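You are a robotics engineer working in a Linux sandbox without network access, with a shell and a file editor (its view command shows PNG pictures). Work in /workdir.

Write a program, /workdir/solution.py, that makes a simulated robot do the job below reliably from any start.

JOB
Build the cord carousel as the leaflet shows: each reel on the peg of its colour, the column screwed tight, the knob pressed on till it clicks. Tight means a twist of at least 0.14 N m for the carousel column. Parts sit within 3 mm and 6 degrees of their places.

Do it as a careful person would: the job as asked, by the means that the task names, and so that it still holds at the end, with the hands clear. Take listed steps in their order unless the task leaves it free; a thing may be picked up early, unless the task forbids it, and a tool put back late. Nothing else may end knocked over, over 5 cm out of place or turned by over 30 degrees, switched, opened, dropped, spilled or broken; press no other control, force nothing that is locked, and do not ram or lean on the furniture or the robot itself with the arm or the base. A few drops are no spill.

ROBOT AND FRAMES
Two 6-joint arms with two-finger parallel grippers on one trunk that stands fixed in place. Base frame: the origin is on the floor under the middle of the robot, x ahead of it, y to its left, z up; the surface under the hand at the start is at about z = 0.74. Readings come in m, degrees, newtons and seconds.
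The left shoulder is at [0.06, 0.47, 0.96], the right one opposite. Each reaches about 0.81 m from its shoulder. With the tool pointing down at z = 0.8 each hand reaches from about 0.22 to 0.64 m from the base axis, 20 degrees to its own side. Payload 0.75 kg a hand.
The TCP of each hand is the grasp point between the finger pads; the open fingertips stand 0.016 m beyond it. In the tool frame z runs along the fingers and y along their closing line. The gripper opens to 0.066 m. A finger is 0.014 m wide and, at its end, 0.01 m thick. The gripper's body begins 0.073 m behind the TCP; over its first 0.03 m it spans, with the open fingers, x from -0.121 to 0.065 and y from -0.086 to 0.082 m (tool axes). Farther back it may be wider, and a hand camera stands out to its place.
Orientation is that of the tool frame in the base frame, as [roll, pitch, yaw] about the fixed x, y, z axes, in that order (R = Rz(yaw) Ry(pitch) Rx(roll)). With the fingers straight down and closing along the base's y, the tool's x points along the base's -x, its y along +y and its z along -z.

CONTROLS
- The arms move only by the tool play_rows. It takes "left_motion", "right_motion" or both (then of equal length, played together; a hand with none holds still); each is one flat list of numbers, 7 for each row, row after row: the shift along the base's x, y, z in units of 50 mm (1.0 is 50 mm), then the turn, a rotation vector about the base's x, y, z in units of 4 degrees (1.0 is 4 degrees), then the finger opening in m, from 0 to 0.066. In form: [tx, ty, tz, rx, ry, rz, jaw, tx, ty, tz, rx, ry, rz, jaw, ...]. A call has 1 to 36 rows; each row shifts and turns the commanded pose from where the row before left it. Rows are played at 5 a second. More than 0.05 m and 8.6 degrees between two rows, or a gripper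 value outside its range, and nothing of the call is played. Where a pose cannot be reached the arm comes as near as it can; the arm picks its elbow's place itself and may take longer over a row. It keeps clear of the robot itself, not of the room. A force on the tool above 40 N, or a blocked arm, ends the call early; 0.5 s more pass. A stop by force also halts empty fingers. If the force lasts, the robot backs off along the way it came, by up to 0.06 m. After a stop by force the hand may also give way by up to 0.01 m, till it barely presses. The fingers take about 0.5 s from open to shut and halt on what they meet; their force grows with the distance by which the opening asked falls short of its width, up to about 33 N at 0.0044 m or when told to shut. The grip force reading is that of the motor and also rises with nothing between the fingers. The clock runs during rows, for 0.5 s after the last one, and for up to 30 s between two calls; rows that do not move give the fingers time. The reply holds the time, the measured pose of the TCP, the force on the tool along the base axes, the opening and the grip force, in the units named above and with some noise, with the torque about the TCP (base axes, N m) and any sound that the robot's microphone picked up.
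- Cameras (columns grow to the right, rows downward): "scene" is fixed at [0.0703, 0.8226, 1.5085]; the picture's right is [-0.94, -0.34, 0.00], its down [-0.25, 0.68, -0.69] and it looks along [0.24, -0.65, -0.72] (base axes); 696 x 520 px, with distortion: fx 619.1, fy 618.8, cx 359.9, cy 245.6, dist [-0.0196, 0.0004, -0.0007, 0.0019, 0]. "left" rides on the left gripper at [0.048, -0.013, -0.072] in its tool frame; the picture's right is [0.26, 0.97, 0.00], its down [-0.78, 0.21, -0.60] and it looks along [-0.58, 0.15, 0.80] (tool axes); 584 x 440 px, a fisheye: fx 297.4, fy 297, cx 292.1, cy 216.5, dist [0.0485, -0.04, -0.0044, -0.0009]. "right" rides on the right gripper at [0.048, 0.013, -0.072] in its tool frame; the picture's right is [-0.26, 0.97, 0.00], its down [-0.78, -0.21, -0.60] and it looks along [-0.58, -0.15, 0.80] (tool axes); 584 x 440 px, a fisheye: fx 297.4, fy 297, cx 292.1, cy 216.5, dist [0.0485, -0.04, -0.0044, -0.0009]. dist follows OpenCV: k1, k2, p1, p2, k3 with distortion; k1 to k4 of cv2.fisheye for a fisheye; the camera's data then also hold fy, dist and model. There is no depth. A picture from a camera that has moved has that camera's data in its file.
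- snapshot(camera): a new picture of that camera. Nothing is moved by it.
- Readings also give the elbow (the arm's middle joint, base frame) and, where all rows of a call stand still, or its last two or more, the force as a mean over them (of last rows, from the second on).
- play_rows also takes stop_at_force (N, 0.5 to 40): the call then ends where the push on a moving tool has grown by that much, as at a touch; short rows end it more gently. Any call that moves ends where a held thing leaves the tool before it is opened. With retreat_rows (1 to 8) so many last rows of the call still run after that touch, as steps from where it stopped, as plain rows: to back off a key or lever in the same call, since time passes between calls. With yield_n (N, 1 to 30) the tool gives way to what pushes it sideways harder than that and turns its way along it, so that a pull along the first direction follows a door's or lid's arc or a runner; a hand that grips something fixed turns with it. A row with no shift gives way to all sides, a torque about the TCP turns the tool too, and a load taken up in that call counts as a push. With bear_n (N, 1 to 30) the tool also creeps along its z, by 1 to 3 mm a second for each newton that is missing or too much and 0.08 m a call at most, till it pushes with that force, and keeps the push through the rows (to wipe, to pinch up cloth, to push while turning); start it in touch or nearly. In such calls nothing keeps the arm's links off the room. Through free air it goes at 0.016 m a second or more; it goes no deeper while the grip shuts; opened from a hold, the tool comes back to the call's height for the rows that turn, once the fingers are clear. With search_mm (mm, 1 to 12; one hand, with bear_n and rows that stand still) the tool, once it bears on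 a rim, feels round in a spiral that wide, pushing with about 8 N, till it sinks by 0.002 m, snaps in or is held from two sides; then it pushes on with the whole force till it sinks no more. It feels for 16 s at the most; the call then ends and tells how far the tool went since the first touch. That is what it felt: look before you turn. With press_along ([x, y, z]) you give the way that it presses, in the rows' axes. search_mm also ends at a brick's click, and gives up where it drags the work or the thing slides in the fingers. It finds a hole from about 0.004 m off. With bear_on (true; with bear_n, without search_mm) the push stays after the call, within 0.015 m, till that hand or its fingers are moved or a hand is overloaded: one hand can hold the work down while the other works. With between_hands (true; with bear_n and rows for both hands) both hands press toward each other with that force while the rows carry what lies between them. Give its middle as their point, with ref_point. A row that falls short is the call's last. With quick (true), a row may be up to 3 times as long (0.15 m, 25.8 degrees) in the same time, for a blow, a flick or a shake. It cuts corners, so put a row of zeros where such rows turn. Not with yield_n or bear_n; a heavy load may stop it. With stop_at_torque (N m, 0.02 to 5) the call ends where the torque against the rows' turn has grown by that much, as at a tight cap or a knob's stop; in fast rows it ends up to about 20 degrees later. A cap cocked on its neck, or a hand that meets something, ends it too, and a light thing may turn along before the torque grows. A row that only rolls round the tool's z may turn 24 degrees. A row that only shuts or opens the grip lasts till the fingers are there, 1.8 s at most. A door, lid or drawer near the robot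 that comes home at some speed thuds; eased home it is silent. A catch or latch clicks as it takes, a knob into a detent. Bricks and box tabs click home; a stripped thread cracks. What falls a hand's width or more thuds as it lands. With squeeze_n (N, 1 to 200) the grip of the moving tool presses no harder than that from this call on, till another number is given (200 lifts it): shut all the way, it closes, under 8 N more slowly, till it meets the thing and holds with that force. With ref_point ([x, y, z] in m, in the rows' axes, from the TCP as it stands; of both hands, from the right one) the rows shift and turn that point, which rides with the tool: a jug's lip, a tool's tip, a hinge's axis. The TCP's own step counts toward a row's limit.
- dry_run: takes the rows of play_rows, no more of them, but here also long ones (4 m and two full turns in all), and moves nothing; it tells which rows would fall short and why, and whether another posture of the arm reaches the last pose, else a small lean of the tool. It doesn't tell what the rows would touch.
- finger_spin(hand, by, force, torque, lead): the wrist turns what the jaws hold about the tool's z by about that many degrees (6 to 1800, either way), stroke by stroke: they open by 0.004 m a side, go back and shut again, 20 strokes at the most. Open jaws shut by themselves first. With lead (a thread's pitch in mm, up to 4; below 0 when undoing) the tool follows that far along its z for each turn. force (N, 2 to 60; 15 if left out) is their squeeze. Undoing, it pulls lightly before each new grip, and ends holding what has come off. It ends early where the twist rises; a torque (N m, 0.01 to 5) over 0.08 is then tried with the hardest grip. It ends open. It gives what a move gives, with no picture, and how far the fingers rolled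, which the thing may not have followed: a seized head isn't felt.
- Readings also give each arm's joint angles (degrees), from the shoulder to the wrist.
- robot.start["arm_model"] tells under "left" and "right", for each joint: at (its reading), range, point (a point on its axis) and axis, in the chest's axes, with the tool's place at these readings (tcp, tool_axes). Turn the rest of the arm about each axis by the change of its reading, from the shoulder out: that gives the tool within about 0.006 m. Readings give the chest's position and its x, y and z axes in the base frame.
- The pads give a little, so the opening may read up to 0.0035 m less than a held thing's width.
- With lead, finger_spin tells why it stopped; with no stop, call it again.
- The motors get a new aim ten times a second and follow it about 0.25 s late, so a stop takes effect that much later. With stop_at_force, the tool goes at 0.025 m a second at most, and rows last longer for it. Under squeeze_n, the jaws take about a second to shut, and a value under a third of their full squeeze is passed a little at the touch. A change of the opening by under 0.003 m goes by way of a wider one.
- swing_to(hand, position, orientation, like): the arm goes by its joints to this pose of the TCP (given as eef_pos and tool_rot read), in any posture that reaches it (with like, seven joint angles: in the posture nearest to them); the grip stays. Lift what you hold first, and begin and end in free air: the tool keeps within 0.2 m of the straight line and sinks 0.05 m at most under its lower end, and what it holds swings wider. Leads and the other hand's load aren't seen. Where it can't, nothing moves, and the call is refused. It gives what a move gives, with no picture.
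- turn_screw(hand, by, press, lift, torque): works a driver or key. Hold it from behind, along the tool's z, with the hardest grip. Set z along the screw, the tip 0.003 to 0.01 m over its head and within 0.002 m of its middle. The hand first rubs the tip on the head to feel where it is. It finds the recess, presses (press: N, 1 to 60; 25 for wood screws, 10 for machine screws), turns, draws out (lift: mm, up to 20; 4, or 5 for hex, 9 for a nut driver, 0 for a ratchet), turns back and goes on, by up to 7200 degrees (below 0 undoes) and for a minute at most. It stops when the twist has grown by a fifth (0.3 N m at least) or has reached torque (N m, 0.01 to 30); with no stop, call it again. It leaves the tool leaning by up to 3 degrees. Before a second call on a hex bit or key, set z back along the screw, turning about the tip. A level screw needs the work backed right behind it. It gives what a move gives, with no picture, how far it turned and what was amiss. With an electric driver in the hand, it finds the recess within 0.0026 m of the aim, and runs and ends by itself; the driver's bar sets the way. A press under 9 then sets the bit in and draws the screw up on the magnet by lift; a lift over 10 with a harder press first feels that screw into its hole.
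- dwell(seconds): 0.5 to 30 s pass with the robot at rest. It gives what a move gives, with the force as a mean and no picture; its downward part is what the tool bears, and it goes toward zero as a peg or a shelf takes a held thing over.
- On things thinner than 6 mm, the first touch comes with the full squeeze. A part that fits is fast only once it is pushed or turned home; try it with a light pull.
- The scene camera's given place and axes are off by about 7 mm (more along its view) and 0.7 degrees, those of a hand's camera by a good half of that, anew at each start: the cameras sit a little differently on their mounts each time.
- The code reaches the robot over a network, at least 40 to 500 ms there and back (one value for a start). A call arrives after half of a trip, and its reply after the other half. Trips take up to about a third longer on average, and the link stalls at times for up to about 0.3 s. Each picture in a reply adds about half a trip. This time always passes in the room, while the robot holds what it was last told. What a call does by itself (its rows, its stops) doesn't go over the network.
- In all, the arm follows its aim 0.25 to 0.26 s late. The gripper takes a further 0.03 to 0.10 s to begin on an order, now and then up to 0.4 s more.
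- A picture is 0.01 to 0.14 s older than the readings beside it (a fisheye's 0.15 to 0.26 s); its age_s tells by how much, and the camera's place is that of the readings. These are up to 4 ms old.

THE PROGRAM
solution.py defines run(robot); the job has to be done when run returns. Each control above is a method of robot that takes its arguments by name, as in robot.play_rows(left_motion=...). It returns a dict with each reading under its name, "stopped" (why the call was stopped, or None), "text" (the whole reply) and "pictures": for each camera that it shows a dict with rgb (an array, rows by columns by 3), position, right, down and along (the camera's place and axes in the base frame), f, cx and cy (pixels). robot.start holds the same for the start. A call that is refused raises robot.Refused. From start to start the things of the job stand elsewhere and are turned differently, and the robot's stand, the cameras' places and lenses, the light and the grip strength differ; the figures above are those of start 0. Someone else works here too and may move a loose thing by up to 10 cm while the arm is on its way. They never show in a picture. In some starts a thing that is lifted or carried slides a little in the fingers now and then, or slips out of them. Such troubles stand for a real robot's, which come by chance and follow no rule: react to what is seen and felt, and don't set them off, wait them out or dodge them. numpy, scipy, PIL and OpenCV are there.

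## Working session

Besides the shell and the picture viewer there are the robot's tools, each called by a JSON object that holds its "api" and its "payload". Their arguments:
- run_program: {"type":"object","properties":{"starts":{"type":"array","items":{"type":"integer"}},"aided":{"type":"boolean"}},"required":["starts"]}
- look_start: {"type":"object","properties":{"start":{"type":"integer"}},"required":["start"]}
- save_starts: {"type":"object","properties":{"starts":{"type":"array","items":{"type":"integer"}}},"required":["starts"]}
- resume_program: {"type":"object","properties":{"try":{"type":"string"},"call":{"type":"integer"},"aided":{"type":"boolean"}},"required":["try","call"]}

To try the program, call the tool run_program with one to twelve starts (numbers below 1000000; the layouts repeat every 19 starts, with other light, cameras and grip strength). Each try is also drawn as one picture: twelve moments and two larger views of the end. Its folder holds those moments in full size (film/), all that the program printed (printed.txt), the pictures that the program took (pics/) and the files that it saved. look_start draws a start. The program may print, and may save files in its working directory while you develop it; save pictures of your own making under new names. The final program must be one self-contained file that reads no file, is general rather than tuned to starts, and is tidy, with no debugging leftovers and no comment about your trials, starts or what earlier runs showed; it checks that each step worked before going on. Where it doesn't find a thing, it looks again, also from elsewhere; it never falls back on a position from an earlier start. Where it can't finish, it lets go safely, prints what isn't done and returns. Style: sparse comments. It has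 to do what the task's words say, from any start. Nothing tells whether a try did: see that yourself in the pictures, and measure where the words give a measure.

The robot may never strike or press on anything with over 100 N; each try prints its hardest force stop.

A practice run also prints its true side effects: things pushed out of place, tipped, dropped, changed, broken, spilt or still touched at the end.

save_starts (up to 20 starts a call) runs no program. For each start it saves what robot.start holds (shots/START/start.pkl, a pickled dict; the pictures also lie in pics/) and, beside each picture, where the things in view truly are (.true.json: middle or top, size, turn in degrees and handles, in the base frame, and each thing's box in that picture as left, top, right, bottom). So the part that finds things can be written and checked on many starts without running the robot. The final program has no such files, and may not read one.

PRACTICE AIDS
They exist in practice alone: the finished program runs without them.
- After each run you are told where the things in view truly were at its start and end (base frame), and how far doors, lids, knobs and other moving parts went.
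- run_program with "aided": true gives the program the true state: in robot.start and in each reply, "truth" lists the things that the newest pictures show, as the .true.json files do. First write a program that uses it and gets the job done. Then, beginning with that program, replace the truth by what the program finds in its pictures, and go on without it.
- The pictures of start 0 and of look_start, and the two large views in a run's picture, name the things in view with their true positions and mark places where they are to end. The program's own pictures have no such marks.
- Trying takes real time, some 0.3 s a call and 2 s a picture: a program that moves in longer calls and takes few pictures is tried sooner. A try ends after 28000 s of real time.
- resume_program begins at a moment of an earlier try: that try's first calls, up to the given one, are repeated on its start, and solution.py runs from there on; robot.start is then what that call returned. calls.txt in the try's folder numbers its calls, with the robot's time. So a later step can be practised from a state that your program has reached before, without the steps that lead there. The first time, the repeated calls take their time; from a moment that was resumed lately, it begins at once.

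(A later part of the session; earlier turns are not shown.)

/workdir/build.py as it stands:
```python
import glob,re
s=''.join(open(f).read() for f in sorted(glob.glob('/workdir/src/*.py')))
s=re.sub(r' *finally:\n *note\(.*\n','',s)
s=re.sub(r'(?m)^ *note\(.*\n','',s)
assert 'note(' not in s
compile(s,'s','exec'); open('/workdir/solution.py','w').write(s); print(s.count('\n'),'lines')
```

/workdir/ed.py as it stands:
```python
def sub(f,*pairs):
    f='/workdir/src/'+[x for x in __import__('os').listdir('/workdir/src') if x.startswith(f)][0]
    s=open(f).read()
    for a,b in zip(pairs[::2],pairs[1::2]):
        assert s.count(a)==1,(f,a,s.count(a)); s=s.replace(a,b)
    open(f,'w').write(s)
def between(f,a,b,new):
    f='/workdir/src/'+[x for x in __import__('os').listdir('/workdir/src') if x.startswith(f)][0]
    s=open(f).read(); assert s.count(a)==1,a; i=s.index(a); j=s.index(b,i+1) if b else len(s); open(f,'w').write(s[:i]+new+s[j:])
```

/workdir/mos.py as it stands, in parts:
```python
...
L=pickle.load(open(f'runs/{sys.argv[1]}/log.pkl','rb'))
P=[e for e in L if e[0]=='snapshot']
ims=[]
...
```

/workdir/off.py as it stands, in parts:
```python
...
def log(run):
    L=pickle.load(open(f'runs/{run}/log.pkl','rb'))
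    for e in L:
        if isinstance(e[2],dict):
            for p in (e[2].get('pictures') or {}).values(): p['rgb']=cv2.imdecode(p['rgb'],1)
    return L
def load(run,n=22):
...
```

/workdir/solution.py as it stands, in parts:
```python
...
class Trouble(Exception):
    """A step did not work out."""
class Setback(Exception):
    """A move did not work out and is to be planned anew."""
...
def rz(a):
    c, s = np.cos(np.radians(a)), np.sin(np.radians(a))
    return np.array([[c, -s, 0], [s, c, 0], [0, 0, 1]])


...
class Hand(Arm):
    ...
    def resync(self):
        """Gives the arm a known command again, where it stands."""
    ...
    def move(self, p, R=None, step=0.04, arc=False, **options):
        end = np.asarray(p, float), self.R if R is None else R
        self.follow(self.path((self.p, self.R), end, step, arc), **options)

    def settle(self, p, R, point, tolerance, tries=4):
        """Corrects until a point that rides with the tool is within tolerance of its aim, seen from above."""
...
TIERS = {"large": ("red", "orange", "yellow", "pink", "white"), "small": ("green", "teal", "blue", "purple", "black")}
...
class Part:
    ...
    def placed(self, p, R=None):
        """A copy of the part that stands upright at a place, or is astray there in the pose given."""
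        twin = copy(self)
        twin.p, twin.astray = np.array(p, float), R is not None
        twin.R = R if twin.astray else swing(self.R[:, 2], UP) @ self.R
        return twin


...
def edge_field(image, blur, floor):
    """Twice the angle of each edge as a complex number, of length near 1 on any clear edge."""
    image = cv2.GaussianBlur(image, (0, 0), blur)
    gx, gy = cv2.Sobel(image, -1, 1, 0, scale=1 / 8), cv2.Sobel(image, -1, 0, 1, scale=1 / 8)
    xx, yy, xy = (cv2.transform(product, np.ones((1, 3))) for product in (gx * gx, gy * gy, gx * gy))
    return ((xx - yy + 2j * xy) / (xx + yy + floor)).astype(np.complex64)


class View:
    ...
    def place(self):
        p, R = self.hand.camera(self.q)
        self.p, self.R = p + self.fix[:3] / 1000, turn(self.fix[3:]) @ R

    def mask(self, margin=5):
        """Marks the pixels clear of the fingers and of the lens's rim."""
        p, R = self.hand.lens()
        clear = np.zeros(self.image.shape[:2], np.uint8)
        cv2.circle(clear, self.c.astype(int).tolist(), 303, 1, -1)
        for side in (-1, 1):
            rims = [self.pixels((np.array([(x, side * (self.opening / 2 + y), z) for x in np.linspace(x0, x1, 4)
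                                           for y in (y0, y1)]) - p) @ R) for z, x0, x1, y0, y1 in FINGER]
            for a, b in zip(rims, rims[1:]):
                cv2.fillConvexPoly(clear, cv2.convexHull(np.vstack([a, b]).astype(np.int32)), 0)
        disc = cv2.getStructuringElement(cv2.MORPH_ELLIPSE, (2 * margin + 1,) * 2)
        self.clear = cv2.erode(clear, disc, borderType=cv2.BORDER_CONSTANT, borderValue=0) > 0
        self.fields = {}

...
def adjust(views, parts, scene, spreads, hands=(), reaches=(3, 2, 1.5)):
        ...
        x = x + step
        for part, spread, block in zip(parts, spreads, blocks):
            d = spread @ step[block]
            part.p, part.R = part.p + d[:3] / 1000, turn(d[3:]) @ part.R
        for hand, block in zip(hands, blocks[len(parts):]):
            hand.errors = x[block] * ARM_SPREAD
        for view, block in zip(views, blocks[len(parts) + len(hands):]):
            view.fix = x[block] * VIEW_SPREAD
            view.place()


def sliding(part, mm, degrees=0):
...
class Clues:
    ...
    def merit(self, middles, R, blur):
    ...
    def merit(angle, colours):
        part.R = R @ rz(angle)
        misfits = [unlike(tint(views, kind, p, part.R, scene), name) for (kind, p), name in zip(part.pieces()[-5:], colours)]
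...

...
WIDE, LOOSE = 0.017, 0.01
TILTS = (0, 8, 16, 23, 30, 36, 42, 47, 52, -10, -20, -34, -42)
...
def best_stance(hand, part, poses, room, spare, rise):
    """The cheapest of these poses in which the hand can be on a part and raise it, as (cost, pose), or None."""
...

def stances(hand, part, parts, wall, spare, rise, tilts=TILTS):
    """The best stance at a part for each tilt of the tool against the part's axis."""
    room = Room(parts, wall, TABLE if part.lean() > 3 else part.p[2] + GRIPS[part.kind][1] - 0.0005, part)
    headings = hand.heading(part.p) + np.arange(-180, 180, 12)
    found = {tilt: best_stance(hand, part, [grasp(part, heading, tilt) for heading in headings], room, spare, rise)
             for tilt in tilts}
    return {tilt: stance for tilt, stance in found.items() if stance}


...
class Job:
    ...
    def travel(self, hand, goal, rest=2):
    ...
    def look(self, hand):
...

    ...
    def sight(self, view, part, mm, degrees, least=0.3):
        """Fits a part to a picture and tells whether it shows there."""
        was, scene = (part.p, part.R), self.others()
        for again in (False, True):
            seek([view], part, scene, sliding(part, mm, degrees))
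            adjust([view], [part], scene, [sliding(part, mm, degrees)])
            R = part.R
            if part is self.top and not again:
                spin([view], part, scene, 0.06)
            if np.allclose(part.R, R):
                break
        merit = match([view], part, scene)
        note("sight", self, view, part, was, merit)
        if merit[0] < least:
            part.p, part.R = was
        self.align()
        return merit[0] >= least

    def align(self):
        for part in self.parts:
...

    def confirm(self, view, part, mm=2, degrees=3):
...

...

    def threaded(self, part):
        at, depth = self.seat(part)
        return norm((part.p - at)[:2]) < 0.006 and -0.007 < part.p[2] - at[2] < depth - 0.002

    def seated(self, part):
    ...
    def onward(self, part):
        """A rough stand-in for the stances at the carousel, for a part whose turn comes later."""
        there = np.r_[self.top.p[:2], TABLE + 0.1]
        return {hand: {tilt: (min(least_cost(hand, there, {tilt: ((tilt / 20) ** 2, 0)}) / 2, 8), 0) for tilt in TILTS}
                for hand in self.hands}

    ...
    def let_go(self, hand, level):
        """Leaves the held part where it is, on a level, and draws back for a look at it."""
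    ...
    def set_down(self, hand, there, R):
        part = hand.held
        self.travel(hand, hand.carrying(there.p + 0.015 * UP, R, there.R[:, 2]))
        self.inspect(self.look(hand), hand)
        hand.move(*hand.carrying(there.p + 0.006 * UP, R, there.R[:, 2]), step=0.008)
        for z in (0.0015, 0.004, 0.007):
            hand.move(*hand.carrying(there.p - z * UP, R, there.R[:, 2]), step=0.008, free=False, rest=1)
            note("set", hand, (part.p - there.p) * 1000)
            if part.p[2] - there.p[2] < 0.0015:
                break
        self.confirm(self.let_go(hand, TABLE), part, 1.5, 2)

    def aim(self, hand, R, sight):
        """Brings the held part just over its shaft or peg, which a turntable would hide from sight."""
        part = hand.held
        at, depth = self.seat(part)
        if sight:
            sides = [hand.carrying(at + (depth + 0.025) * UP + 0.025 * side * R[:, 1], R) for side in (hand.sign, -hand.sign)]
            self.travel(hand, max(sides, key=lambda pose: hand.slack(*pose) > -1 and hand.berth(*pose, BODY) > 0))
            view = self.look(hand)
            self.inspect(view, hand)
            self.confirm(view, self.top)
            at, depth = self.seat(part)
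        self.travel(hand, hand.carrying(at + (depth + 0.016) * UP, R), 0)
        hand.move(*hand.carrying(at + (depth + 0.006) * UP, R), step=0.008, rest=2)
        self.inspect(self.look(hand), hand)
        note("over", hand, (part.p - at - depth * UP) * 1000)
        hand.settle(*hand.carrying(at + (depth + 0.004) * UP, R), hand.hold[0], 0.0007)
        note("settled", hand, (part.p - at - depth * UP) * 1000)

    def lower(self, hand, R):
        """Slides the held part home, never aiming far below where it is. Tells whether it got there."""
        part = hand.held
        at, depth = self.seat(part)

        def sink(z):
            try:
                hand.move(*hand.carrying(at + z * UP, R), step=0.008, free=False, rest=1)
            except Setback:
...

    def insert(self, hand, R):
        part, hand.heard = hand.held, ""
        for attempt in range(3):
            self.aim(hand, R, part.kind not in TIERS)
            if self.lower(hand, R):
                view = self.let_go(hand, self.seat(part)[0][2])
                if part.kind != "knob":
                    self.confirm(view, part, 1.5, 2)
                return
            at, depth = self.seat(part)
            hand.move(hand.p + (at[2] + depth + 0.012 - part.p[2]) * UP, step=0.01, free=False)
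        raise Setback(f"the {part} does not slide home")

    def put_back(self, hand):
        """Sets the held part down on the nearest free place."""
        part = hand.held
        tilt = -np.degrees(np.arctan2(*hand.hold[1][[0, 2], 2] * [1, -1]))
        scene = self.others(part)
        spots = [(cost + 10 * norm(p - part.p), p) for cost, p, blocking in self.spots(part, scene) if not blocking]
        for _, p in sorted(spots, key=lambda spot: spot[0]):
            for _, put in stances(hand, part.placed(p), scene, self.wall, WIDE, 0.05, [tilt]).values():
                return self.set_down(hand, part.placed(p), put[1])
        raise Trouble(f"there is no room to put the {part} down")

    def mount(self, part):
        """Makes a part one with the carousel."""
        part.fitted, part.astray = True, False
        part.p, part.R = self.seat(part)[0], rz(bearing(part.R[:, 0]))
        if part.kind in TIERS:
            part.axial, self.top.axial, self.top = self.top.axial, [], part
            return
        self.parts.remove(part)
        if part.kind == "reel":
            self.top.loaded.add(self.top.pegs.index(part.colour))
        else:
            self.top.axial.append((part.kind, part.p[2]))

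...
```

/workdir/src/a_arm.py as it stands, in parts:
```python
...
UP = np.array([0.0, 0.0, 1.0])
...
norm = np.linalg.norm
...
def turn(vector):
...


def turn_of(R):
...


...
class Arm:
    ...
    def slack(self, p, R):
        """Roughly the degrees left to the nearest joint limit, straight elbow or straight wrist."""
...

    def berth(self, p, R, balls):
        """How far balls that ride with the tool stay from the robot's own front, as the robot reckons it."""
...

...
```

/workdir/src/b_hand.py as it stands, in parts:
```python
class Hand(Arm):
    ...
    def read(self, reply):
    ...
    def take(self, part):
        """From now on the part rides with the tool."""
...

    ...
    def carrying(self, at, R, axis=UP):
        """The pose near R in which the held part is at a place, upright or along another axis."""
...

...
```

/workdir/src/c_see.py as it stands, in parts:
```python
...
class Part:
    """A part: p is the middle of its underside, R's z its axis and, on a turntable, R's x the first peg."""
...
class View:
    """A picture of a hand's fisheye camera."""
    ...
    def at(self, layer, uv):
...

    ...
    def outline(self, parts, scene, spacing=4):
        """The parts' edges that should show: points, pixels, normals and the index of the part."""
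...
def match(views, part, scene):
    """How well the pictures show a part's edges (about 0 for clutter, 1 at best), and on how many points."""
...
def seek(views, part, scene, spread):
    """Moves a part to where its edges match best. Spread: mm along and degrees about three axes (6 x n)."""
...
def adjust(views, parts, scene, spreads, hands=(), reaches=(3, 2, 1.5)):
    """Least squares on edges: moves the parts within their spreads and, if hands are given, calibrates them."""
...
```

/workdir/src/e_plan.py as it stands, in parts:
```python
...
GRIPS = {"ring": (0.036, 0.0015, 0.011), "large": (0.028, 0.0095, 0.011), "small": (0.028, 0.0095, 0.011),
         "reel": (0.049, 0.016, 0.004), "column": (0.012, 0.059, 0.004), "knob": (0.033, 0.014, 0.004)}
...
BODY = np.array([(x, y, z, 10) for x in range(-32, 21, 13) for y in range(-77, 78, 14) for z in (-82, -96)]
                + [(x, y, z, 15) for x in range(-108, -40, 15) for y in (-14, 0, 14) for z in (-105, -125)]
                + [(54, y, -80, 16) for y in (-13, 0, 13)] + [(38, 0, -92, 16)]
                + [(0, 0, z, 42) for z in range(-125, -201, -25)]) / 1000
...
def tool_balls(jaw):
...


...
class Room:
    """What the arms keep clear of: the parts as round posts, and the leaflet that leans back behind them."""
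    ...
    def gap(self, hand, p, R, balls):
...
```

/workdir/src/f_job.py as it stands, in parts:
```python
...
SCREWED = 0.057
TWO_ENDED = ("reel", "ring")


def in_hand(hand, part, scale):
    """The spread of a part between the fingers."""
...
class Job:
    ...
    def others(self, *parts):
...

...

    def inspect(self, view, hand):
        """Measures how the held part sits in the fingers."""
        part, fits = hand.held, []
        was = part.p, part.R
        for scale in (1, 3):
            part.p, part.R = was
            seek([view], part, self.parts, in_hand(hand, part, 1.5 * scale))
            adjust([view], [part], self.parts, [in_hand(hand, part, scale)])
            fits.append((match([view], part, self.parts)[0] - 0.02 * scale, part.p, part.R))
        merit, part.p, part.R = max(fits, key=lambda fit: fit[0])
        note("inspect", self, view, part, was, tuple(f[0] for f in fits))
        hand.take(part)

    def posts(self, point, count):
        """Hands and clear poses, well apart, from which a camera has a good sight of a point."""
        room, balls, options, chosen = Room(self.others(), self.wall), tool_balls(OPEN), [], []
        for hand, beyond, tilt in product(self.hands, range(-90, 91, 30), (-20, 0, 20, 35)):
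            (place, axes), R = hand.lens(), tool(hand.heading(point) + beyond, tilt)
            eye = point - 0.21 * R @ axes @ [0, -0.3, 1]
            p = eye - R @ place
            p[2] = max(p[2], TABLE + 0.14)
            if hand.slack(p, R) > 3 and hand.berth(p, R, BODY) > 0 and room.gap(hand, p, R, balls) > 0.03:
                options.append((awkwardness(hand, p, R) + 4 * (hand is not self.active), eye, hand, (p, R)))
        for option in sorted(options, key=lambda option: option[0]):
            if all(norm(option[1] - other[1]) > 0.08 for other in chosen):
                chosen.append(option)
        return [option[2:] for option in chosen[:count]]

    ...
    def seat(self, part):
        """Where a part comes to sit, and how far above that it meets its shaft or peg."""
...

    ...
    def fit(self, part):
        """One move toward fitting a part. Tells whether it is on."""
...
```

View /workdir/mos.png

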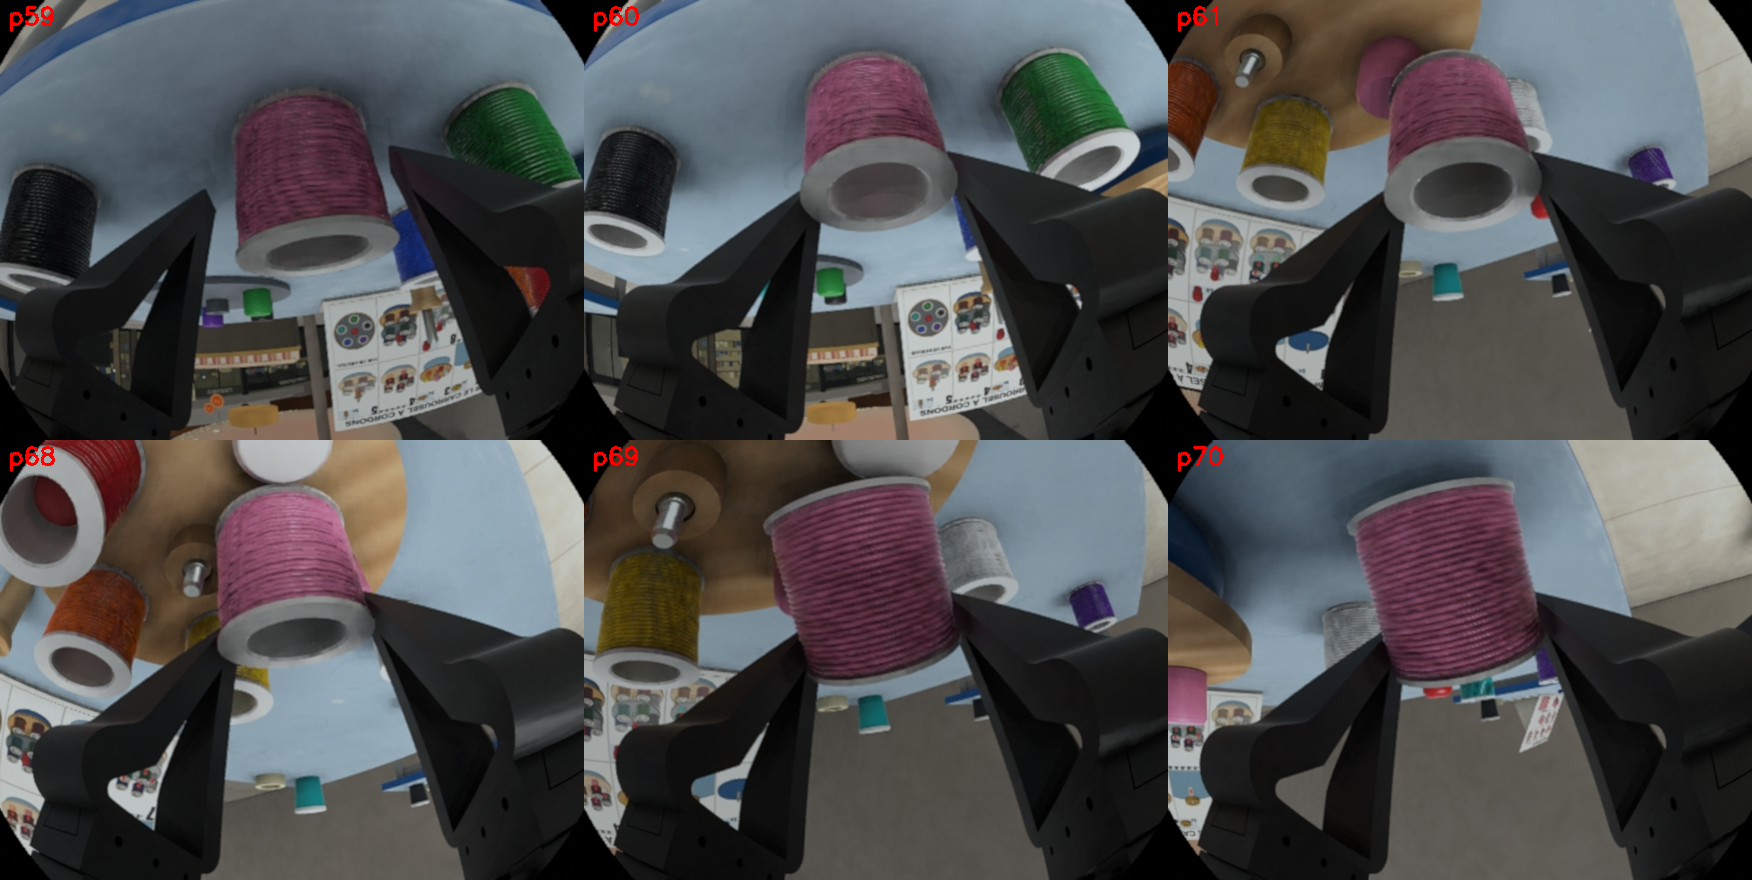

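```bash
cd /workdir; export OMP_NUM_THREADS=1; cp -r src src_v2; cat > overs.py <<'E'
import glob,re,sys,pickle,numpy as np
rows=[]
for f in sorted(sum([glob.glob(f'runs/{a}_*/notes.txt') for a in sys.argv[1:]],[])):
    L=[e for e in pickle.load(open(f[:-9]+'log.pkl','rb')) if e[0] not in('fit','state')]
    for l in open(f):
        m=re.match(r'(\d+) \d+ (over|settled) (\w+) \[(.*?)\]',l)
        if m:
            n=int(m[1])
            while m[3]+'_joint angles' not in L[n][2]: n-=1
            q=L[n][2][m[3]+'_joint angles']
            rows.append((m[2]=='over',q[3],q[1],*np.array(m[4].split(),float),f[5:-10],n))
for kind in (True,False):
  for a,b in((0,28),(28,34),(34,40),(40,50),(50,70),(70,180)):
    r=np.array([x[3:6] for x in rows if x[0]==kind and a<=x[1]<b])
    if len(r): print('over' if kind else 'settled',a,b,len(r),'z',np.percentile(r[:,2],[0,5,50,95,100]).round(1),'xy',np.percentile(np.hypot(r[:,0],r[:,1]),[50,95,100]).round(1))
for x in rows:
    if x[5]<1 or np.hypot(x[3],x[4])>(5 if x[0] else 2): print(x[0],x[1],x[2],np.array(x[3:6]),x[6:])
E
python overs.py 020 021 022 025
```

```text
Traceback (most recent call last):
  File "/workdir/overs.py", line 4, in <module>
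    L=[e for e in pickle.load(open(f[:-9]+'log.pkl','rb')) if e[0] not in('fit','state')]
                              ~~~~^^^^^^^^^^^^^^^^^^^^^^^
FileNotFoundError: [Errno 2] No such file or directory: 'runs/020_start100/log.pkl'
```

```bash
cd /workdir; ls runs/020_start100 runs/021_start0 runs/022_start110; ls runs/*/log.pkl | wc -l; df -h /workdir | tail -1; python overs.py 022 025
```

```text
runs/020_start100:
calls.txt
film.png
notes.txt
printed.txt
solution.py

runs/021_start0:
calls.txt
film
film.png
log.pkl
notes.txt
pics
printed.txt
solution.py

runs/022_start110:
calls.txt
film
film.png
log.pkl
notes.txt
pics
printed.txt
solution.py
73
/dev/vda        252G  5.4G   76G   7% /
over 0 28 3 z [-10.7  -9.8  -1.5   5.1   5.8] xy [18.1 48.1 51.5]
over 28 34 8 z [ 3.2  3.6  5.4  9.8 10.6] xy [2.2 2.9 3. ]
over 34 40 29 z [-1.7 -0.5  5.8  8.6  9. ] xy [1.7 3.9 4.2]
over 40 50 89 z [-0.8  1.6  5.4  9.  13.3] xy [1.4 3.5 4.8]
over 50 70 81 z [0.3 2.3 5.5 8.  8.8] xy [1.2 2.7 4.4]
over 70 180 155 z [1.3 3.8 5.4 7.2 8.3] xy [1.1 2.8 4. ]
settled 0 28 3 z [-2.1 -1.3  5.7 10.5 11. ] xy [ 5.8 19.8 21.4]
settled 28 34 7 z [ 2.   2.2  4.3 10.8 13.1] xy [0.9 2.6 3.1]
settled 34 40 29 z [-1.  -0.   4.4  6.2  6.8] xy [0.7 2.  3.1]
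settled 40 50 90 z [0.5 2.  4.  6.4 7.6] xy [0.6 2.5 3.2]
settled 50 70 81 z [-0.1  1.8  3.8  5.8  7.5] xy [0.5 2.  3.2]
settled 70 180 154 z [2.2 2.7 4.1 5.5 6.4] xy [0.5 1.3 2.2]
True 44.4 51.8 [-1.1 -2.  -0.8] ('022_start110', 350)
False 52.1 50.3 [-0.5 -0.4 -0.1] ('022_start111', 118)
False 58.8 37.6 [0.9 2.3 5.8] ('022_start111', 446)
False 50.6 52.7 [-1.9  1.3  0.4] ('022_start112', 90)
False 36.3 52.9 [-0.6 -1.5 -1. ] ('022_start112', 478)
True 41.0 49.4 [-2.3  0.2  0.1] ('022_start112', 618)
False 65.9 44.1 [ 1.8 -0.9  5. ] ('022_start115', 65)
False 46.9 53.0 [1.8 1.7 3.8] ('022_start115', 162)
False 101.7 23.6 [ 0.9 -2.   4.7] ('022_start117', 113)
False 43.8 55.6 [-1.9 -2.   3.1] ('022_start121', 109)
True 41.3 53.1 [-2.1 -1.4  0.5] ('022_start121', 345)
False 36.5 52.0 [-0.5 -0.6 -0.6] ('025_start122', 433)
False 42.5 55.4 [1.9 0.7 4.3] ('025_start123', 181)
True 12.4 70.3 [-5.2 -9.3  5.8] ('025_start123', 202)
False 16.1 68.1 [-2.5 -5.2 11. ] ('025_start123', 207)
True 19.7 67.1 [ -9.2 -15.6  -1.5] ('025_start123', 215)
False 17.9 67.9 [-12.1 -17.6  -2.1] ('025_start123', 220)
True 20.8 67.2 [-26.  -44.4 -10.7] ('025_start123', 227)
True 67.7 41.9 [ 0.6 -2.9  0.3] ('025_start123', 314)
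False 67.1 42.2 [ 0.1 -0.1  0.2] ('025_start123', 319)
True 34.5 53.5 [-0.6 -1.2 -0.7] ('025_start123', 492)
False 39.6 60.7 [-1.1 -2.9  0.8] ('025_start126', 75)
True 47.9 44.9 [-0.8 -1.1 -0.6] ('025_start127', 381)
False 40.5 48.0 [ 1.5 -1.9  7.6] ('025_start127', 428)
False 55.3 50.0 [-3.1  0.9  1.8] ('025_start131', 239)
False 30.8 53.4 [2.5 1.8 5.3] ('025_start131', 659)
False 42.7 48.3 [-2.5  2.   0.5] ('025_start131', 683)
False 50.4 51.0 [ 1.4 -2.   7.5] ('025_start132', 151)
True 36.9 58.8 [-0.3 -2.  -1.7] ('025_start134', 106)
False 42.3 53.6 [ 2.  -1.9  7.1] ('025_start134', 162)
False 49.9 45.8 [-1.7 -1.8  3.8] ('025_start134', 394)
True 39.1 52.5 [ 3.9  0.2 -0.2] ('025_start134', 541)
```

```bash
cd /workdir; export OMP_NUM_THREADS=1; cat t12.py | head -20; python - <<'E'
from ed import *
between('f','    def inspect(self','    def posts(','''    def inspect(self, view, hand):
        """Measures how the held part sits in the fingers, where it may have slid down or tipped."""
        part, fits = hand.held, []
        p, R = part.p, part.R
        for scale, slid, tipped in SLIDES:
            if len(fits) > 1 and max(fit[0] for fit in fits) > 0.6:
                break
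            T = turn(tipped * hand.R[:, 1])
            part.p, part.R = hand.p + T @ (p - hand.p) - slid * UP, T @ R
            seek([view], part, self.parts, in_hand(hand, part, 1.5 * scale))
            adjust([view], [part], self.parts, [in_hand(hand, part, scale)])
            fits.append((match([view], part, self.parts)[0] - 0.02 * scale - 0.04 * bool(slid or tipped), part.p, part.R))
        _, part.p, part.R = max(fits, key=lambda fit: fit[0])
        note("inspect", self, view, part, (p, R), tuple(f[0] for f in fits))
        hand.take(part)

''')
sub('f','TWO_ENDED = ("reel", "ring")\n','''TWO_ENDED = ("reel", "ring")
# First guesses for a held part: the scale of the search, how far it slid down and how far it tipped.
SLIDES = ((1, 0, 0), (3, 0, 0), (3, 0.009, 0), (3, 0.018, 0), (3, 0, 14), (3, 0, -14), (3, -0.012, 0), (3, 0, 28), (3, 0, -28))
''')
E
cat > t13.py <<'E'
import glob,sys,pickle,time
src=''.join(open(f).read() for f in sorted(glob.glob('/workdir/src/*.py'))); exec(src)
np.set_printoptions(precision=1,suppress=True,linewidth=200)
last=[None]
def note(*a): last[0]=a
class R0: pass
tiles=[]
for run in sorted(sum([glob.glob(f'runs/{a}*/log.pkl') for a in sys.argv[2:]],[])):
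    L=pickle.load(open(run,'rb')); robot=R0(); robot.start=L[0][2]; job=Job(robot); pics=[]; merits={}
    for l in open(run[:-7]+'notes.txt'):
        w=l.split()
        if w[2]=='inspect': merits[int(w[3][1:])]=max(map(float,l[l.rindex('(')+1:l.rindex(')')].split(',')))
    for e in L:
        if e[0]=='snapshot': pics.append((e,reply))
        elif e[0] not in('fit','state'): reply=e[2]
        if e[0]=='fit' and e[1]['what']=='inspect' and merits[e[1]['pic']]<float(sys.argv[1]):
            S=e[1]; job.parts=[]
            for kind,p,R,colour,pegs,loaded,fitted,axial in S['parts']:
                q=Part(kind,p,R,colour); q.pegs,q.loaded,q.fitted,q.axial=pegs,loaded,fitted,axial; job.parts.append(q)
            snap,rep=pics[S['pic']-1]; side=snap[1]['camera']; hand=job.hands[side=='right']
            hand.held=None; hand.errors=S['errors'][side=='right']; hand.read(rep)
            pic=dict(snap[2]['pictures'][side]); pic['rgb']=cv2.imdecode(pic['rgb'],1); view=View(hand,pic)
            part=job.parts[S['index']]; old=part.p,part.R; part.p,part.R=S['was']; hand.take(part)
            t=time.time(); job.inspect(view,hand); t=time.time()-t
            d=hand.R.T@(part.p-old[0])*1000; r=hand.R.T@turn_of(part.R@old[1].T)
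            if norm(d)>1 or norm(r)>1.5:
                print(run[5:-8],S['pic'],part,'old',merits[S['pic']],'new',(np.array(last[0][5])*100).round().astype(int),'diff',d,r,round(t,1),flush=True)
                im=pic['rgb'][...,::-1].copy()
                for (p,R),c in((old,(0,0,255)),((part.p,part.R),(0,255,0))):
                    part.p,part.R=p,R
                    for u,v in view.outline([part],job.parts,3)[1].round().astype(int).tolist(): cv2.circle(im,(u,v),1,c,-1)
                im=im[0:340,130:470]; cv2.putText(im,f'{run[5:-8]} {S["pic"]}',(4,330),0,0.6,(0,255,255),2); tiles.append(im)
while len(tiles)%5: tiles.append(tiles[0]*0)
cv2.imwrite('mos.png',np.vstack([np.hstack(tiles[i:i+5]) for i in range(0,len(tiles),5)]))
E
time python t13.py 0.6 021 022 025
```

```text
# offline dry run of the planner: parts are teleported, ways are only computed
from off import *
import off
from lay import truth
class R0:
    start={f'{s}_{k}':v for s,y in (('left',.5),('right',-.5)) for k,v in (('eef_pos',[.3,y,1.]),('tool_rot',[180,0,180]),('opening',.066))}
def note(w,*a):
    if w=='setback': O.append('SETBACK '+a[0])
    if w=='plan': O.append((a[0].split()[0][:3])+':'+(f'{a[1][1][0]}{a[1][2]}' if a[1] else '-')+(f'({a[1][0]})' if a[1] and a[1][0]>6 else ''))
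    if w=='relay': O.append(f'[{a[0].split()[0][:3]} {a[1]:.0f} {a[4].side[0]}{a[5]}'+(f' B{len(a[3])}' if a[3] else '')+']')
    if w=='strokes': O.append(f'S:{a[0].side[0]}{a[1]}/{a[2]:.0f}')
off.note=note
def follow(h,poses,**k):
    h.p,h.R=poses[-1]; h.opening=max(h.jaw,GRIPS[h.held.kind][0] if h.held else 0)
    if h.held: h.held.p,h.held.R=h.p+h.R@h.hold[0],h.R@h.hold[1]
    return True
def grip(h,j,**k):
    h.jaw=h.opening=min(j,OPEN); h.heard='snap'
    if j==0:
        q=min([p for p in J[0].parts if not p.fitted],key=lambda p:norm((p.p-h.p)[:2])); h.opening=GRIPS[q.kind][0]-.0015
021_start4 40 red reel old 0.3 new [22 30 61] diff [-0.  -0.3  9.9] [-1.   2.2  0.1] 0.2
021_start4 41 red reel old 0.59 new [45 59 56 59 56 50 36 53 27] diff [-1.8  0.6  2.1] [-1.6 -1.7  0.1] 0.7
021_start4 101 green reel old 0.28 new [14 28 60 59 29 30 14 23 20] diff [-1.1  0.9  2.7] [-0.1  7.2  0.1] 0.6
021_start5 45 red reel old 0.32 new [15 32 55 55 22 21 24 15 31] diff [-1.6 -0.9  9.1] [ 1.7  1.6 -0.4] 0.7
025_start122 87 green reel old 0.36 new [31 36 63] diff [-0.9  0.3  9.1] [ 1.   2.8 -0.3] 0.2
025_start122 112 black reel old 0.5 new [18 50 62] diff [-0.2  0.3  2.8] [-0.2  1.   0.1] 0.3
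025_start123 60 pink reel old 0.25 new [25 21 52 53 35 18 41 26 14] diff [ 4.1 -0.6 15.8] [ 1.8 -9.3 -1. ] 0.5
025_start123 61 pink reel old 0.56 new [31 56 54 56 23 19 25 14 21] diff [-2.   0.1  2.3] [-0.4 -1.3  0.2] 0.6
025_start123 69 pink reel old 0.39 new [32 39 18 18 34 24 44 61] diff [10.   0.1 -9.9] [ 1.1 32.5 -1.6] 0.5
025_start123 70 pink reel old 0.47 new [47 40 35 18 53 30 48 54 24] diff [ 8.8 -0.4 -6.3] [ 0.2 29.7 -0.4] 0.6
025_start123 89 column old 0.57 new [38 57 32 23 61] diff [ 0.1 -0.   1. ] [0.  0.6 0.1] 0.4
025_start130 110 purple reel old 0.31 new [15 31 65] diff [-1.9  3.6  5.9] [-3.5  9.1  0.8] 0.2
025_start134 70 white reel old 0.51 new [21 51 60 61] diff [0.1 0.1 1.2] [2.2 3.  0. ] 0.3
real	1m34.317s
user	1m20.052s
sys	0m5.311s
```

View /workdir/mos.png

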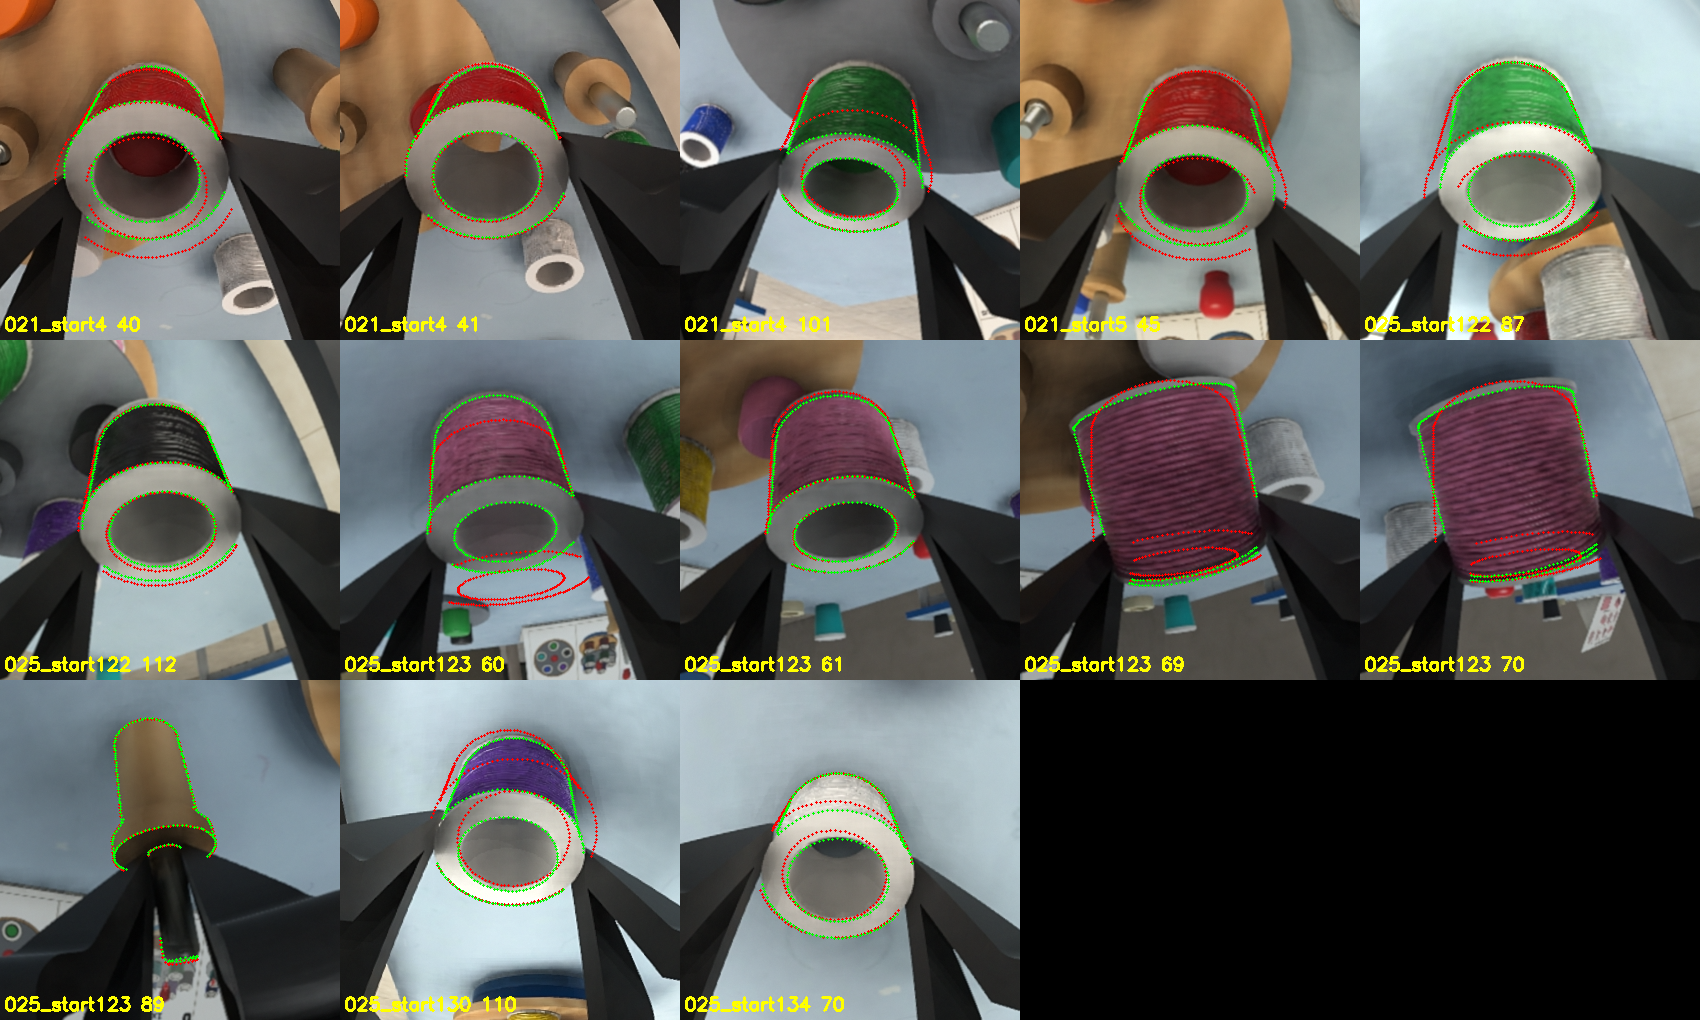

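```bash
cd /workdir; export OMP_NUM_THREADS=1; cat > t14.py <<'E'
import glob,sys,pickle,time
src=''.join(open(f).read() for f in sorted(glob.glob('/workdir/src/*.py'))); exec(src)
np.set_printoptions(precision=1,suppress=True,linewidth=200)
class R0: pass
rows=[]
for run in sorted(sum([glob.glob(f'runs/{a}*/log.pkl') for a in sys.argv[1:]],[])):
    L=pickle.load(open(run,'rb')); robot=R0(); robot.start=L[0][2]; job=Job(robot); pics=[]; over=set()
    ls=[l.split() for l in open(run[:-7]+'notes.txt')]
    for a,b in zip(ls,ls[1:]):
        if a[2]=='inspect' and b[2]=='over': over.add(int(a[3][1:]))
    for e in L:
        if e[0]=='snapshot': pics.append((e,reply))
        elif e[0] not in('fit','state'): reply=e[2]
        if e[0]=='fit' and e[1]['what']=='inspect' and e[1]['pic'] in over:
            S=e[1]; job.parts=[]
            for kind,p,R,colour,pegs,loaded,fitted,axial in S['parts']:
                q=Part(kind,p,R,colour); q.pegs,q.loaded,q.fitted,q.axial=pegs,loaded,fitted,axial; job.parts.append(q)
            job.top=job.parts[S['top']]; job.wall=S['wall']
            snap,rep=pics[S['pic']-1]; side=snap[1]['camera']; hand=job.hands[side=='right']
            hand.held=None; hand.errors=S['errors'][side=='right']; hand.read(rep)
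            part=job.parts[S['index']]; hand.take(part); at,depth=job.seat(part)
            poses=[hand.carrying(at+z*UP,hand.R) for z in(0,depth+0.01)]
            room=Room(job.others(part),job.wall,at[2]+GRIPS[part.kind][1]-0.0005)
            rows.append((min(hand.slack(*p) for p in poses),1000*min(room.gap(hand,*p,tool_balls(GRIPS[part.kind][0])) for p in poses),1000*min(hand.berth(*p,BODY) for p in poses),run[5:-8],S['pic'],str(part)))
a=np.array([r[:3] for r in rows]); print(len(a)); print(np.percentile(a,[0,1,2,5,10,50],axis=0))
for r in rows:
    if r[0]<1.5 or r[1]<3 or r[2]<2: print(np.array(r[:3]),r[3:])
E
python t14.py 021 022 025
```

```text
456
[[-15.9   3.8   8. ]
 [  1.    6.6  36. ]
 [  3.3   7.2  42.3]
 [  6.6   7.5  60.6]
 [  8.6   7.8  92.8]
 [ 18.4   9.2 173. ]]
[  0.9   9.4 295. ] ('022_start115', 100, 'teal reel')
[-15.9  16.2 172.6] ('025_start123', 62, 'pink reel')
[-15.9  14.8 168.7] ('025_start123', 65, 'pink reel')
[ -0.5  14.4 179.1] ('025_start127', 51, 'yellow reel')
[ -0.3   9.1 187.2] ('025_start129', 98, 'green reel')
[  1.1   9.2 247.7] ('025_start130', 118, 'black reel')
```

```bash
cd /workdir; export OMP_NUM_THREADS=1; python - <<'E'
from ed import *
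sub('f','''    def threaded(self, part):
        at, depth = self.seat(part)
        return norm((part.p - at)[:2]) < 0.006 and -0.007 < part.p[2] - at[2] < depth - 0.002
''','''    def threaded(self, part, least=0.002):
        at, depth = self.seat(part)
        return norm((part.p - at)[:2]) < 0.006 and -0.007 < part.p[2] - at[2] < depth - least
''','''            if part.p[2] - there.p[2] < 0.0015:
                break
''','''            if part.p[2] - there.p[2] < 0.0015:
                break
        else:
            hand.resync()
''')
between('f','    def aim(self','    def lower(','''    def room_at(self, part, at):
        return Room(self.others(part), self.wall, at[2] + GRIPS[part.kind][1] - 0.0005)

    def above(self, hand, R, z, aside=0.0):
        """The pose that has the held part over its shaft or peg, provided that its hold still allows it home."""
        part = hand.held
        at, depth = self.seat(part)
        for pose in (hand.carrying(at, R), hand.carrying(at + (depth + 0.01) * UP, R)):
            if hand.slack(*pose) < -4 or self.room_at(part, at).gap(hand, *pose, tool_balls(hand.opening)) < 0:
                raise Setback(f"the {part} has shifted too far in the fingers")
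        return hand.carrying(at + (depth + z) * UP + aside * R[:, 1], R)

    def aim(self, hand, R):
        """Brings the held part just over its shaft or peg, after a look past it if it is small enough."""
        if hand.held.kind not in TIERS:
            sides = [self.above(hand, R, 0.025, 0.025 * side) for side in (hand.sign, -hand.sign)]
            self.travel(hand, max(sides, key=lambda pose: hand.slack(*pose) > -1 and hand.berth(*pose, BODY) > 0))
            view = self.look(hand)
            self.inspect(view, hand)
            self.confirm(view, self.top)
        self.travel(hand, self.above(hand, R, 0.018), 0)
        hand.move(*self.above(hand, R, 0.008), step=0.008, rest=2)
        self.inspect(self.look(hand), hand)
        note("over", hand, (hand.p - self.above(hand, R, 0)[0] + (hand.R - self.above(hand, R, 0)[1]) @ hand.hold[0]) * 1000)
        hand.settle(*self.above(hand, R, 0.004), hand.hold[0], 0.0007)
        note("settled", hand, (hand.held.p - self.seat(hand.held)[0] - self.seat(hand.held)[1] * UP) * 1000)

''')
sub('f','''note("over", hand, (hand.p - self.above(hand, R, 0)[0] + (hand.R - self.above(hand, R, 0)[1]) @ hand.hold[0]) * 1000)''','''note("over", hand, (hand.held.p - self.seat(hand.held)[0] - self.seat(hand.held)[1] * UP) * 1000)''')
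between('f','    def insert(self','    def mount(','''    def insert(self, hand, R):
        """Threads the held part on. One that binds is righted and tried again, and not pulled off by force."""
        part, hand.heard = hand.held, ""
        for _ in range(3):
            self.aim(hand, R)
            if self.lower(hand, R) or (self.threaded(part) and self.lower(hand, R)):
                view = self.let_go(hand, self.seat(part)[0][2])
                if part.kind != "knob":
                    self.confirm(view, part, 1.5, 2)
                return
            if self.threaded(part, 0.008):
                break
            at, depth = self.seat(part)
            hand.move(hand.p + (at[2] + depth + 0.012 - part.p[2]) * UP, step=0.01, free=False)
        raise Setback(f"the {part} does not slide home")

    def put_back(self, hand):
        """Sets the held part down on the nearest free place."""
        part, scene = hand.held, self.others(hand.held)
        spots = [(cost + 10 * norm(p - part.p), p) for cost, p, blocking in self.spots(part, scene) if not blocking]
        for _, p in sorted(spots, key=lambda spot: spot[0]):
            poses = [hand.carrying(p, rz(a) @ hand.R) for a in range(0, 360, 12)]
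            stance = best_stance(hand, part.placed(p), poses, self.room_at(part, p), WIDE, 0.05)
            if stance:
                return self.set_down(hand, part.placed(p), stance[1][1])
        raise Trouble(f"there is no room to put the {part} down")

''')
sub('f','''        merit = match([view], part, scene)
        note("sight", self, view, part, was, merit)
        if merit[0] < least:
            part.p, part.R = was
        self.align()
        return merit[0] >= least
''','''        shows = match([view], part, scene)[0] >= least
        note("sight", self, view, part, was, match([view], part, scene))
        if not shows:
            part.p, part.R = was
        self.align()
        return shows
''')
sub('e','def stances(hand, part, parts, wall, spare, rise, tilts=TILTS):','def stances(hand, part, parts, wall, spare, rise):','for tilt in tilts}','for tilt in TILTS}')
sub('c','''        view.place()
    return spots(x), owner
''','''        view.place()
''','(cv2.transform(product, np.ones((1, 3))) for product in','(cv2.transform(square, np.ones((1, 3))) for square in',
'def mask(self, margin=5):','def mask(self):','(2 * margin + 1,) * 2)','(11, 11))')
E
python build.py; python -m pyflakes solution.py 2>&1 | head; python -m pylint --version 2>&1 | head -1; awk 'length>120{print FILENAME":"NR": "length}' src/*.py | wc -l;  awk 'length>120 && !/note\(/{print FILENAME":"FNR": "$0}' src/*.py; cat x7.py x8.py | head -60
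```

```text
1702 lines
python3.13: No module named pyflakes
python3.13: No module named pylint
29
src/c_see.py:79:             faces = sum(n[0] * (far * np.cos(a - toward) - r) + n[1] * (high - z) > 0 for n in normal[max(k - 1, 0):k + 1])
src/c_see.py:158:         return X[..., :2] * (t * (1 + t2 * (k[0] + t2 * (k[1] + t2 * (k[2] + t2 * k[3])))) / off)[..., None] * self.f + self.c
src/c_see.py:192:                     rows.append(np.c_[p + points[shows] @ part.R.T, along[shows] @ part.R.T, np.full(shows.sum(), index)])
src/c_see.py:211:         return steps[best[1]] + 0.5 * np.clip(0.5 * (a - c) / np.minimum(a - 2 * b + c, -1e-6), -0.5, 0.5), b * (merit[best] > 0)
src/c_see.py:234:         tries = np.vstack([best, np.resize(best, (count, best.shape[1])) + scale * rng.normal(size=(count, best.shape[1]))])
src/c_see.py:297:         return np.vstack([np.c_[mm * np.eye(3), np.radians(np.cross((part.R @ turns).T, part.p - part.middle())).T * 1000],
src/c_see.py:349:     return np.percentile(ring, 25) > max(1.12 * np.median(hole), 0.97 * np.percentile(view.image[view.clear].min(1), 70))
src/c_see.py:465:     own, table = (norm((seen - shade) * [1, 1.5, 0.4], axis=2) for shade in (TINTS[part.colour or part.kind], (1 / 3, 1 / 3, -0.02)))
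src/c_see.py:550:         misfits = [unlike(tint(views, kind, p, part.R, scene), name) for (kind, p), name in zip(part.pieces()[-5:], colours)]
src/c_see.py:570:             found = [part for merit, part in proposals(views, Part(kind, TABLE * UP), parts, count + 3)[:count] if merit > 0.3]
src/c_see.py:586:             part.pegs = name_colours([tint(views, "peg", part.peg(k), part.R, parts) for k in range(5)], TIERS[part.kind])
src/e_plan.py:15: POSTS = {kind: [(r, z) for r, z in shape if r > 0 and (shape >= (r, z)).all(1).sum() == 1] for kind, shape in SHAPE.items()}
src/e_plan.py:41:                       for r in np.arange(SHAPE[part.kind][:2, 0].max(), 0, -0.02) for z in (0, min(part.height, 0.034))])
src/e_plan.py:54:                 posts = [(*((p - part.p) @ part.R)[:2], r, z) for kind, p in part.pieces() for r, z in POSTS[kind] if z > low]
src/e_plan.py:136:                         or k == 1 and min(hand.berth(*pose, BODY) for pose in leg) < min(0, hand.berth(*start, BODY)) - 0.003):
src/e_plan.py:139:                 wants = [min(wanted, *(end - 0.002 + 0.3 * norm(pose[0] - p) for end, (p, _) in zip(ends, (start, goal))))
src/f_job.py:6:          + [("column", None), ("screw", None), ("small", None)] + [("reel", colour) for colour in TIERS["small"]] + [("knob", None)])
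src/f_job.py:13: SLIDES = ((1, 0, 0), (3, 0, 0), (3, 0.009, 0), (3, 0.018, 0), (3, 0, 14), (3, 0, -14), (3, -0.012, 0), (3, 0, 28), (3, 0, -28))
src/f_job.py:139:             fits.append((match([view], part, self.parts)[0] - 0.02 * scale - 0.04 * bool(slid or tipped), part.p, part.R))
src/f_job.py:190:         if guess.lean() < (3 if part.kind in TIERS else 9) and beneath(guess.p, scene) < TABLE + 0.001 > guess.p[2] - 0.01:
src/f_job.py:226:         return part.kind != "knob" and self.threaded(part) and part.lean() < 8 and part.p[2] < self.seat(part)[0][2] + 0.007
src/f_job.py:237:             gaps = [norm((other.middle() - p)[:2]) - part.radius - other.radius - 0.02 * (other.kind == "foot") for other in scene]
src/f_job.py:247:         guesses = [(cost + sum(min(least_cost(hand, p, ways[hand]) for hand in self.hands) for ways in (takes, puts)), cost, p, blocking)
src/f_job.py:319:         takes = [(best_stance(hand, part, grips, Room(self.others(), self.wall), WIDE, 0.05), hand) for hand in self.hands]
src/f_job.py:329:                 if best_stance(hand, there, [put], Room(scene, self.wall), WIDE, 0.05) and self.effort(there, scene) < 7:
src/f_job.py:550:                     good = min(hand.slack(flange + z * UP, R) for z in (0, 0.06)) > 0 and room.gap(hand, flange, R, balls) > 0.003
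src/f_job.py:574:             while at > first - 36 and (len(twists) < 3 or max(twists[-2:]) > 0.17) and not (twists[-1] > 0.4 and len(twists) > 2):
src/g_run.py:10:         left = ("tightening the column" if kind == "screw" else str(Part(kind, UP, colour=colour)) for kind, colour in job.steps)
CHANCE={'reel':.5,'ring':.5,'knob':.7,'column':.6,'large':.4,'small':.4}
def inject(job,seed):
    rng=np.random.default_rng(seed); tried=set(); plain=Hand.rows
    def rows(hand,rows,**k):
        part=hand.held
        if part and len(rows)>=10 and not k and str(part) not in tried:
            tried.add(str(part))
            if rng.random()<CHANCE[part.kind]:
                n=rng.integers(2,len(rows)-2); rows=[list(r) for r in rows[:n+3]]+[[0]*7]*4
                for r in rows[n:n+3]: r[6]=min(OPEN,GRIPS[part.kind][0]+.006)
                note('drop',str(part),n)
        return plain(hand,rows,**k)
    Hand.rows=rows
def run(robot):
    robot=Spy(robot); job=Job(robot); inject(job,int(robot.start['left_eef_pos'][0]*1e4))
    try: job.survey(); job.build(); print('done')
    except Trouble as e: print('TROUBLE',e)
    except Exception: print(traceback.format_exc()[-600:])
    finally: job.withdraw(); dump()
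def inject(job,seed):
    rng=np.random.default_rng(seed); tried=set(); plain=Hand.rows; lower=Job.lower; fit=Job.fit; mode=seed%2
    def rows(hand,rows,**k):
        part=hand.held
        if part and not k and job.steps[0][0]==part.kind and str(part) not in tried and (part.kind!='reel' or part.colour==job.steps[0][1]) and job.threaded(part) and (part.kind!='column' or True):
            tried.add(str(part))
            if rng.random()<{'reel':.25}.get(part.kind,.7):
                rows=[[0]*6+[min(OPEN,GRIPS[part.kind][0]+.006)]]*3+[[0]*7]*4
                note('drop',str(part),(part.p-job.seat(part)[0])*1000)
        return plain(hand,rows,**k)
    def fit2(self,part):
        if str(part)+'s' not in tried:
            tried.add(str(part)+'s')
            if rng.random()<{'reel':.15,'ring':1}.get(part.kind,.5):
                d=rz(rng.uniform(0,360))[:,0]*rng.uniform(.03,.07)
                self.top.p=self.top.p+d; self.top.R=rz(rng.uniform(-30,30))@self.top.R; self.align(); note('drop','SHIFT',d*1000)
        return fit(self,part)
    if mode: Job.fit=fit2
    else: Hand.rows=rows
def run(robot):
    robot=Spy(robot); job=Job(robot); seed=int(robot.start['left_eef_pos'][0]*1e4); inject(job,seed); note('drop','mode',seed%2)
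    try: job.survey(); job.build(); print('done')
    except Trouble as e: print('TROUBLE',e)
    except Exception: print(traceback.format_exc()[-600:])
    finally: job.withdraw(); dump()
```

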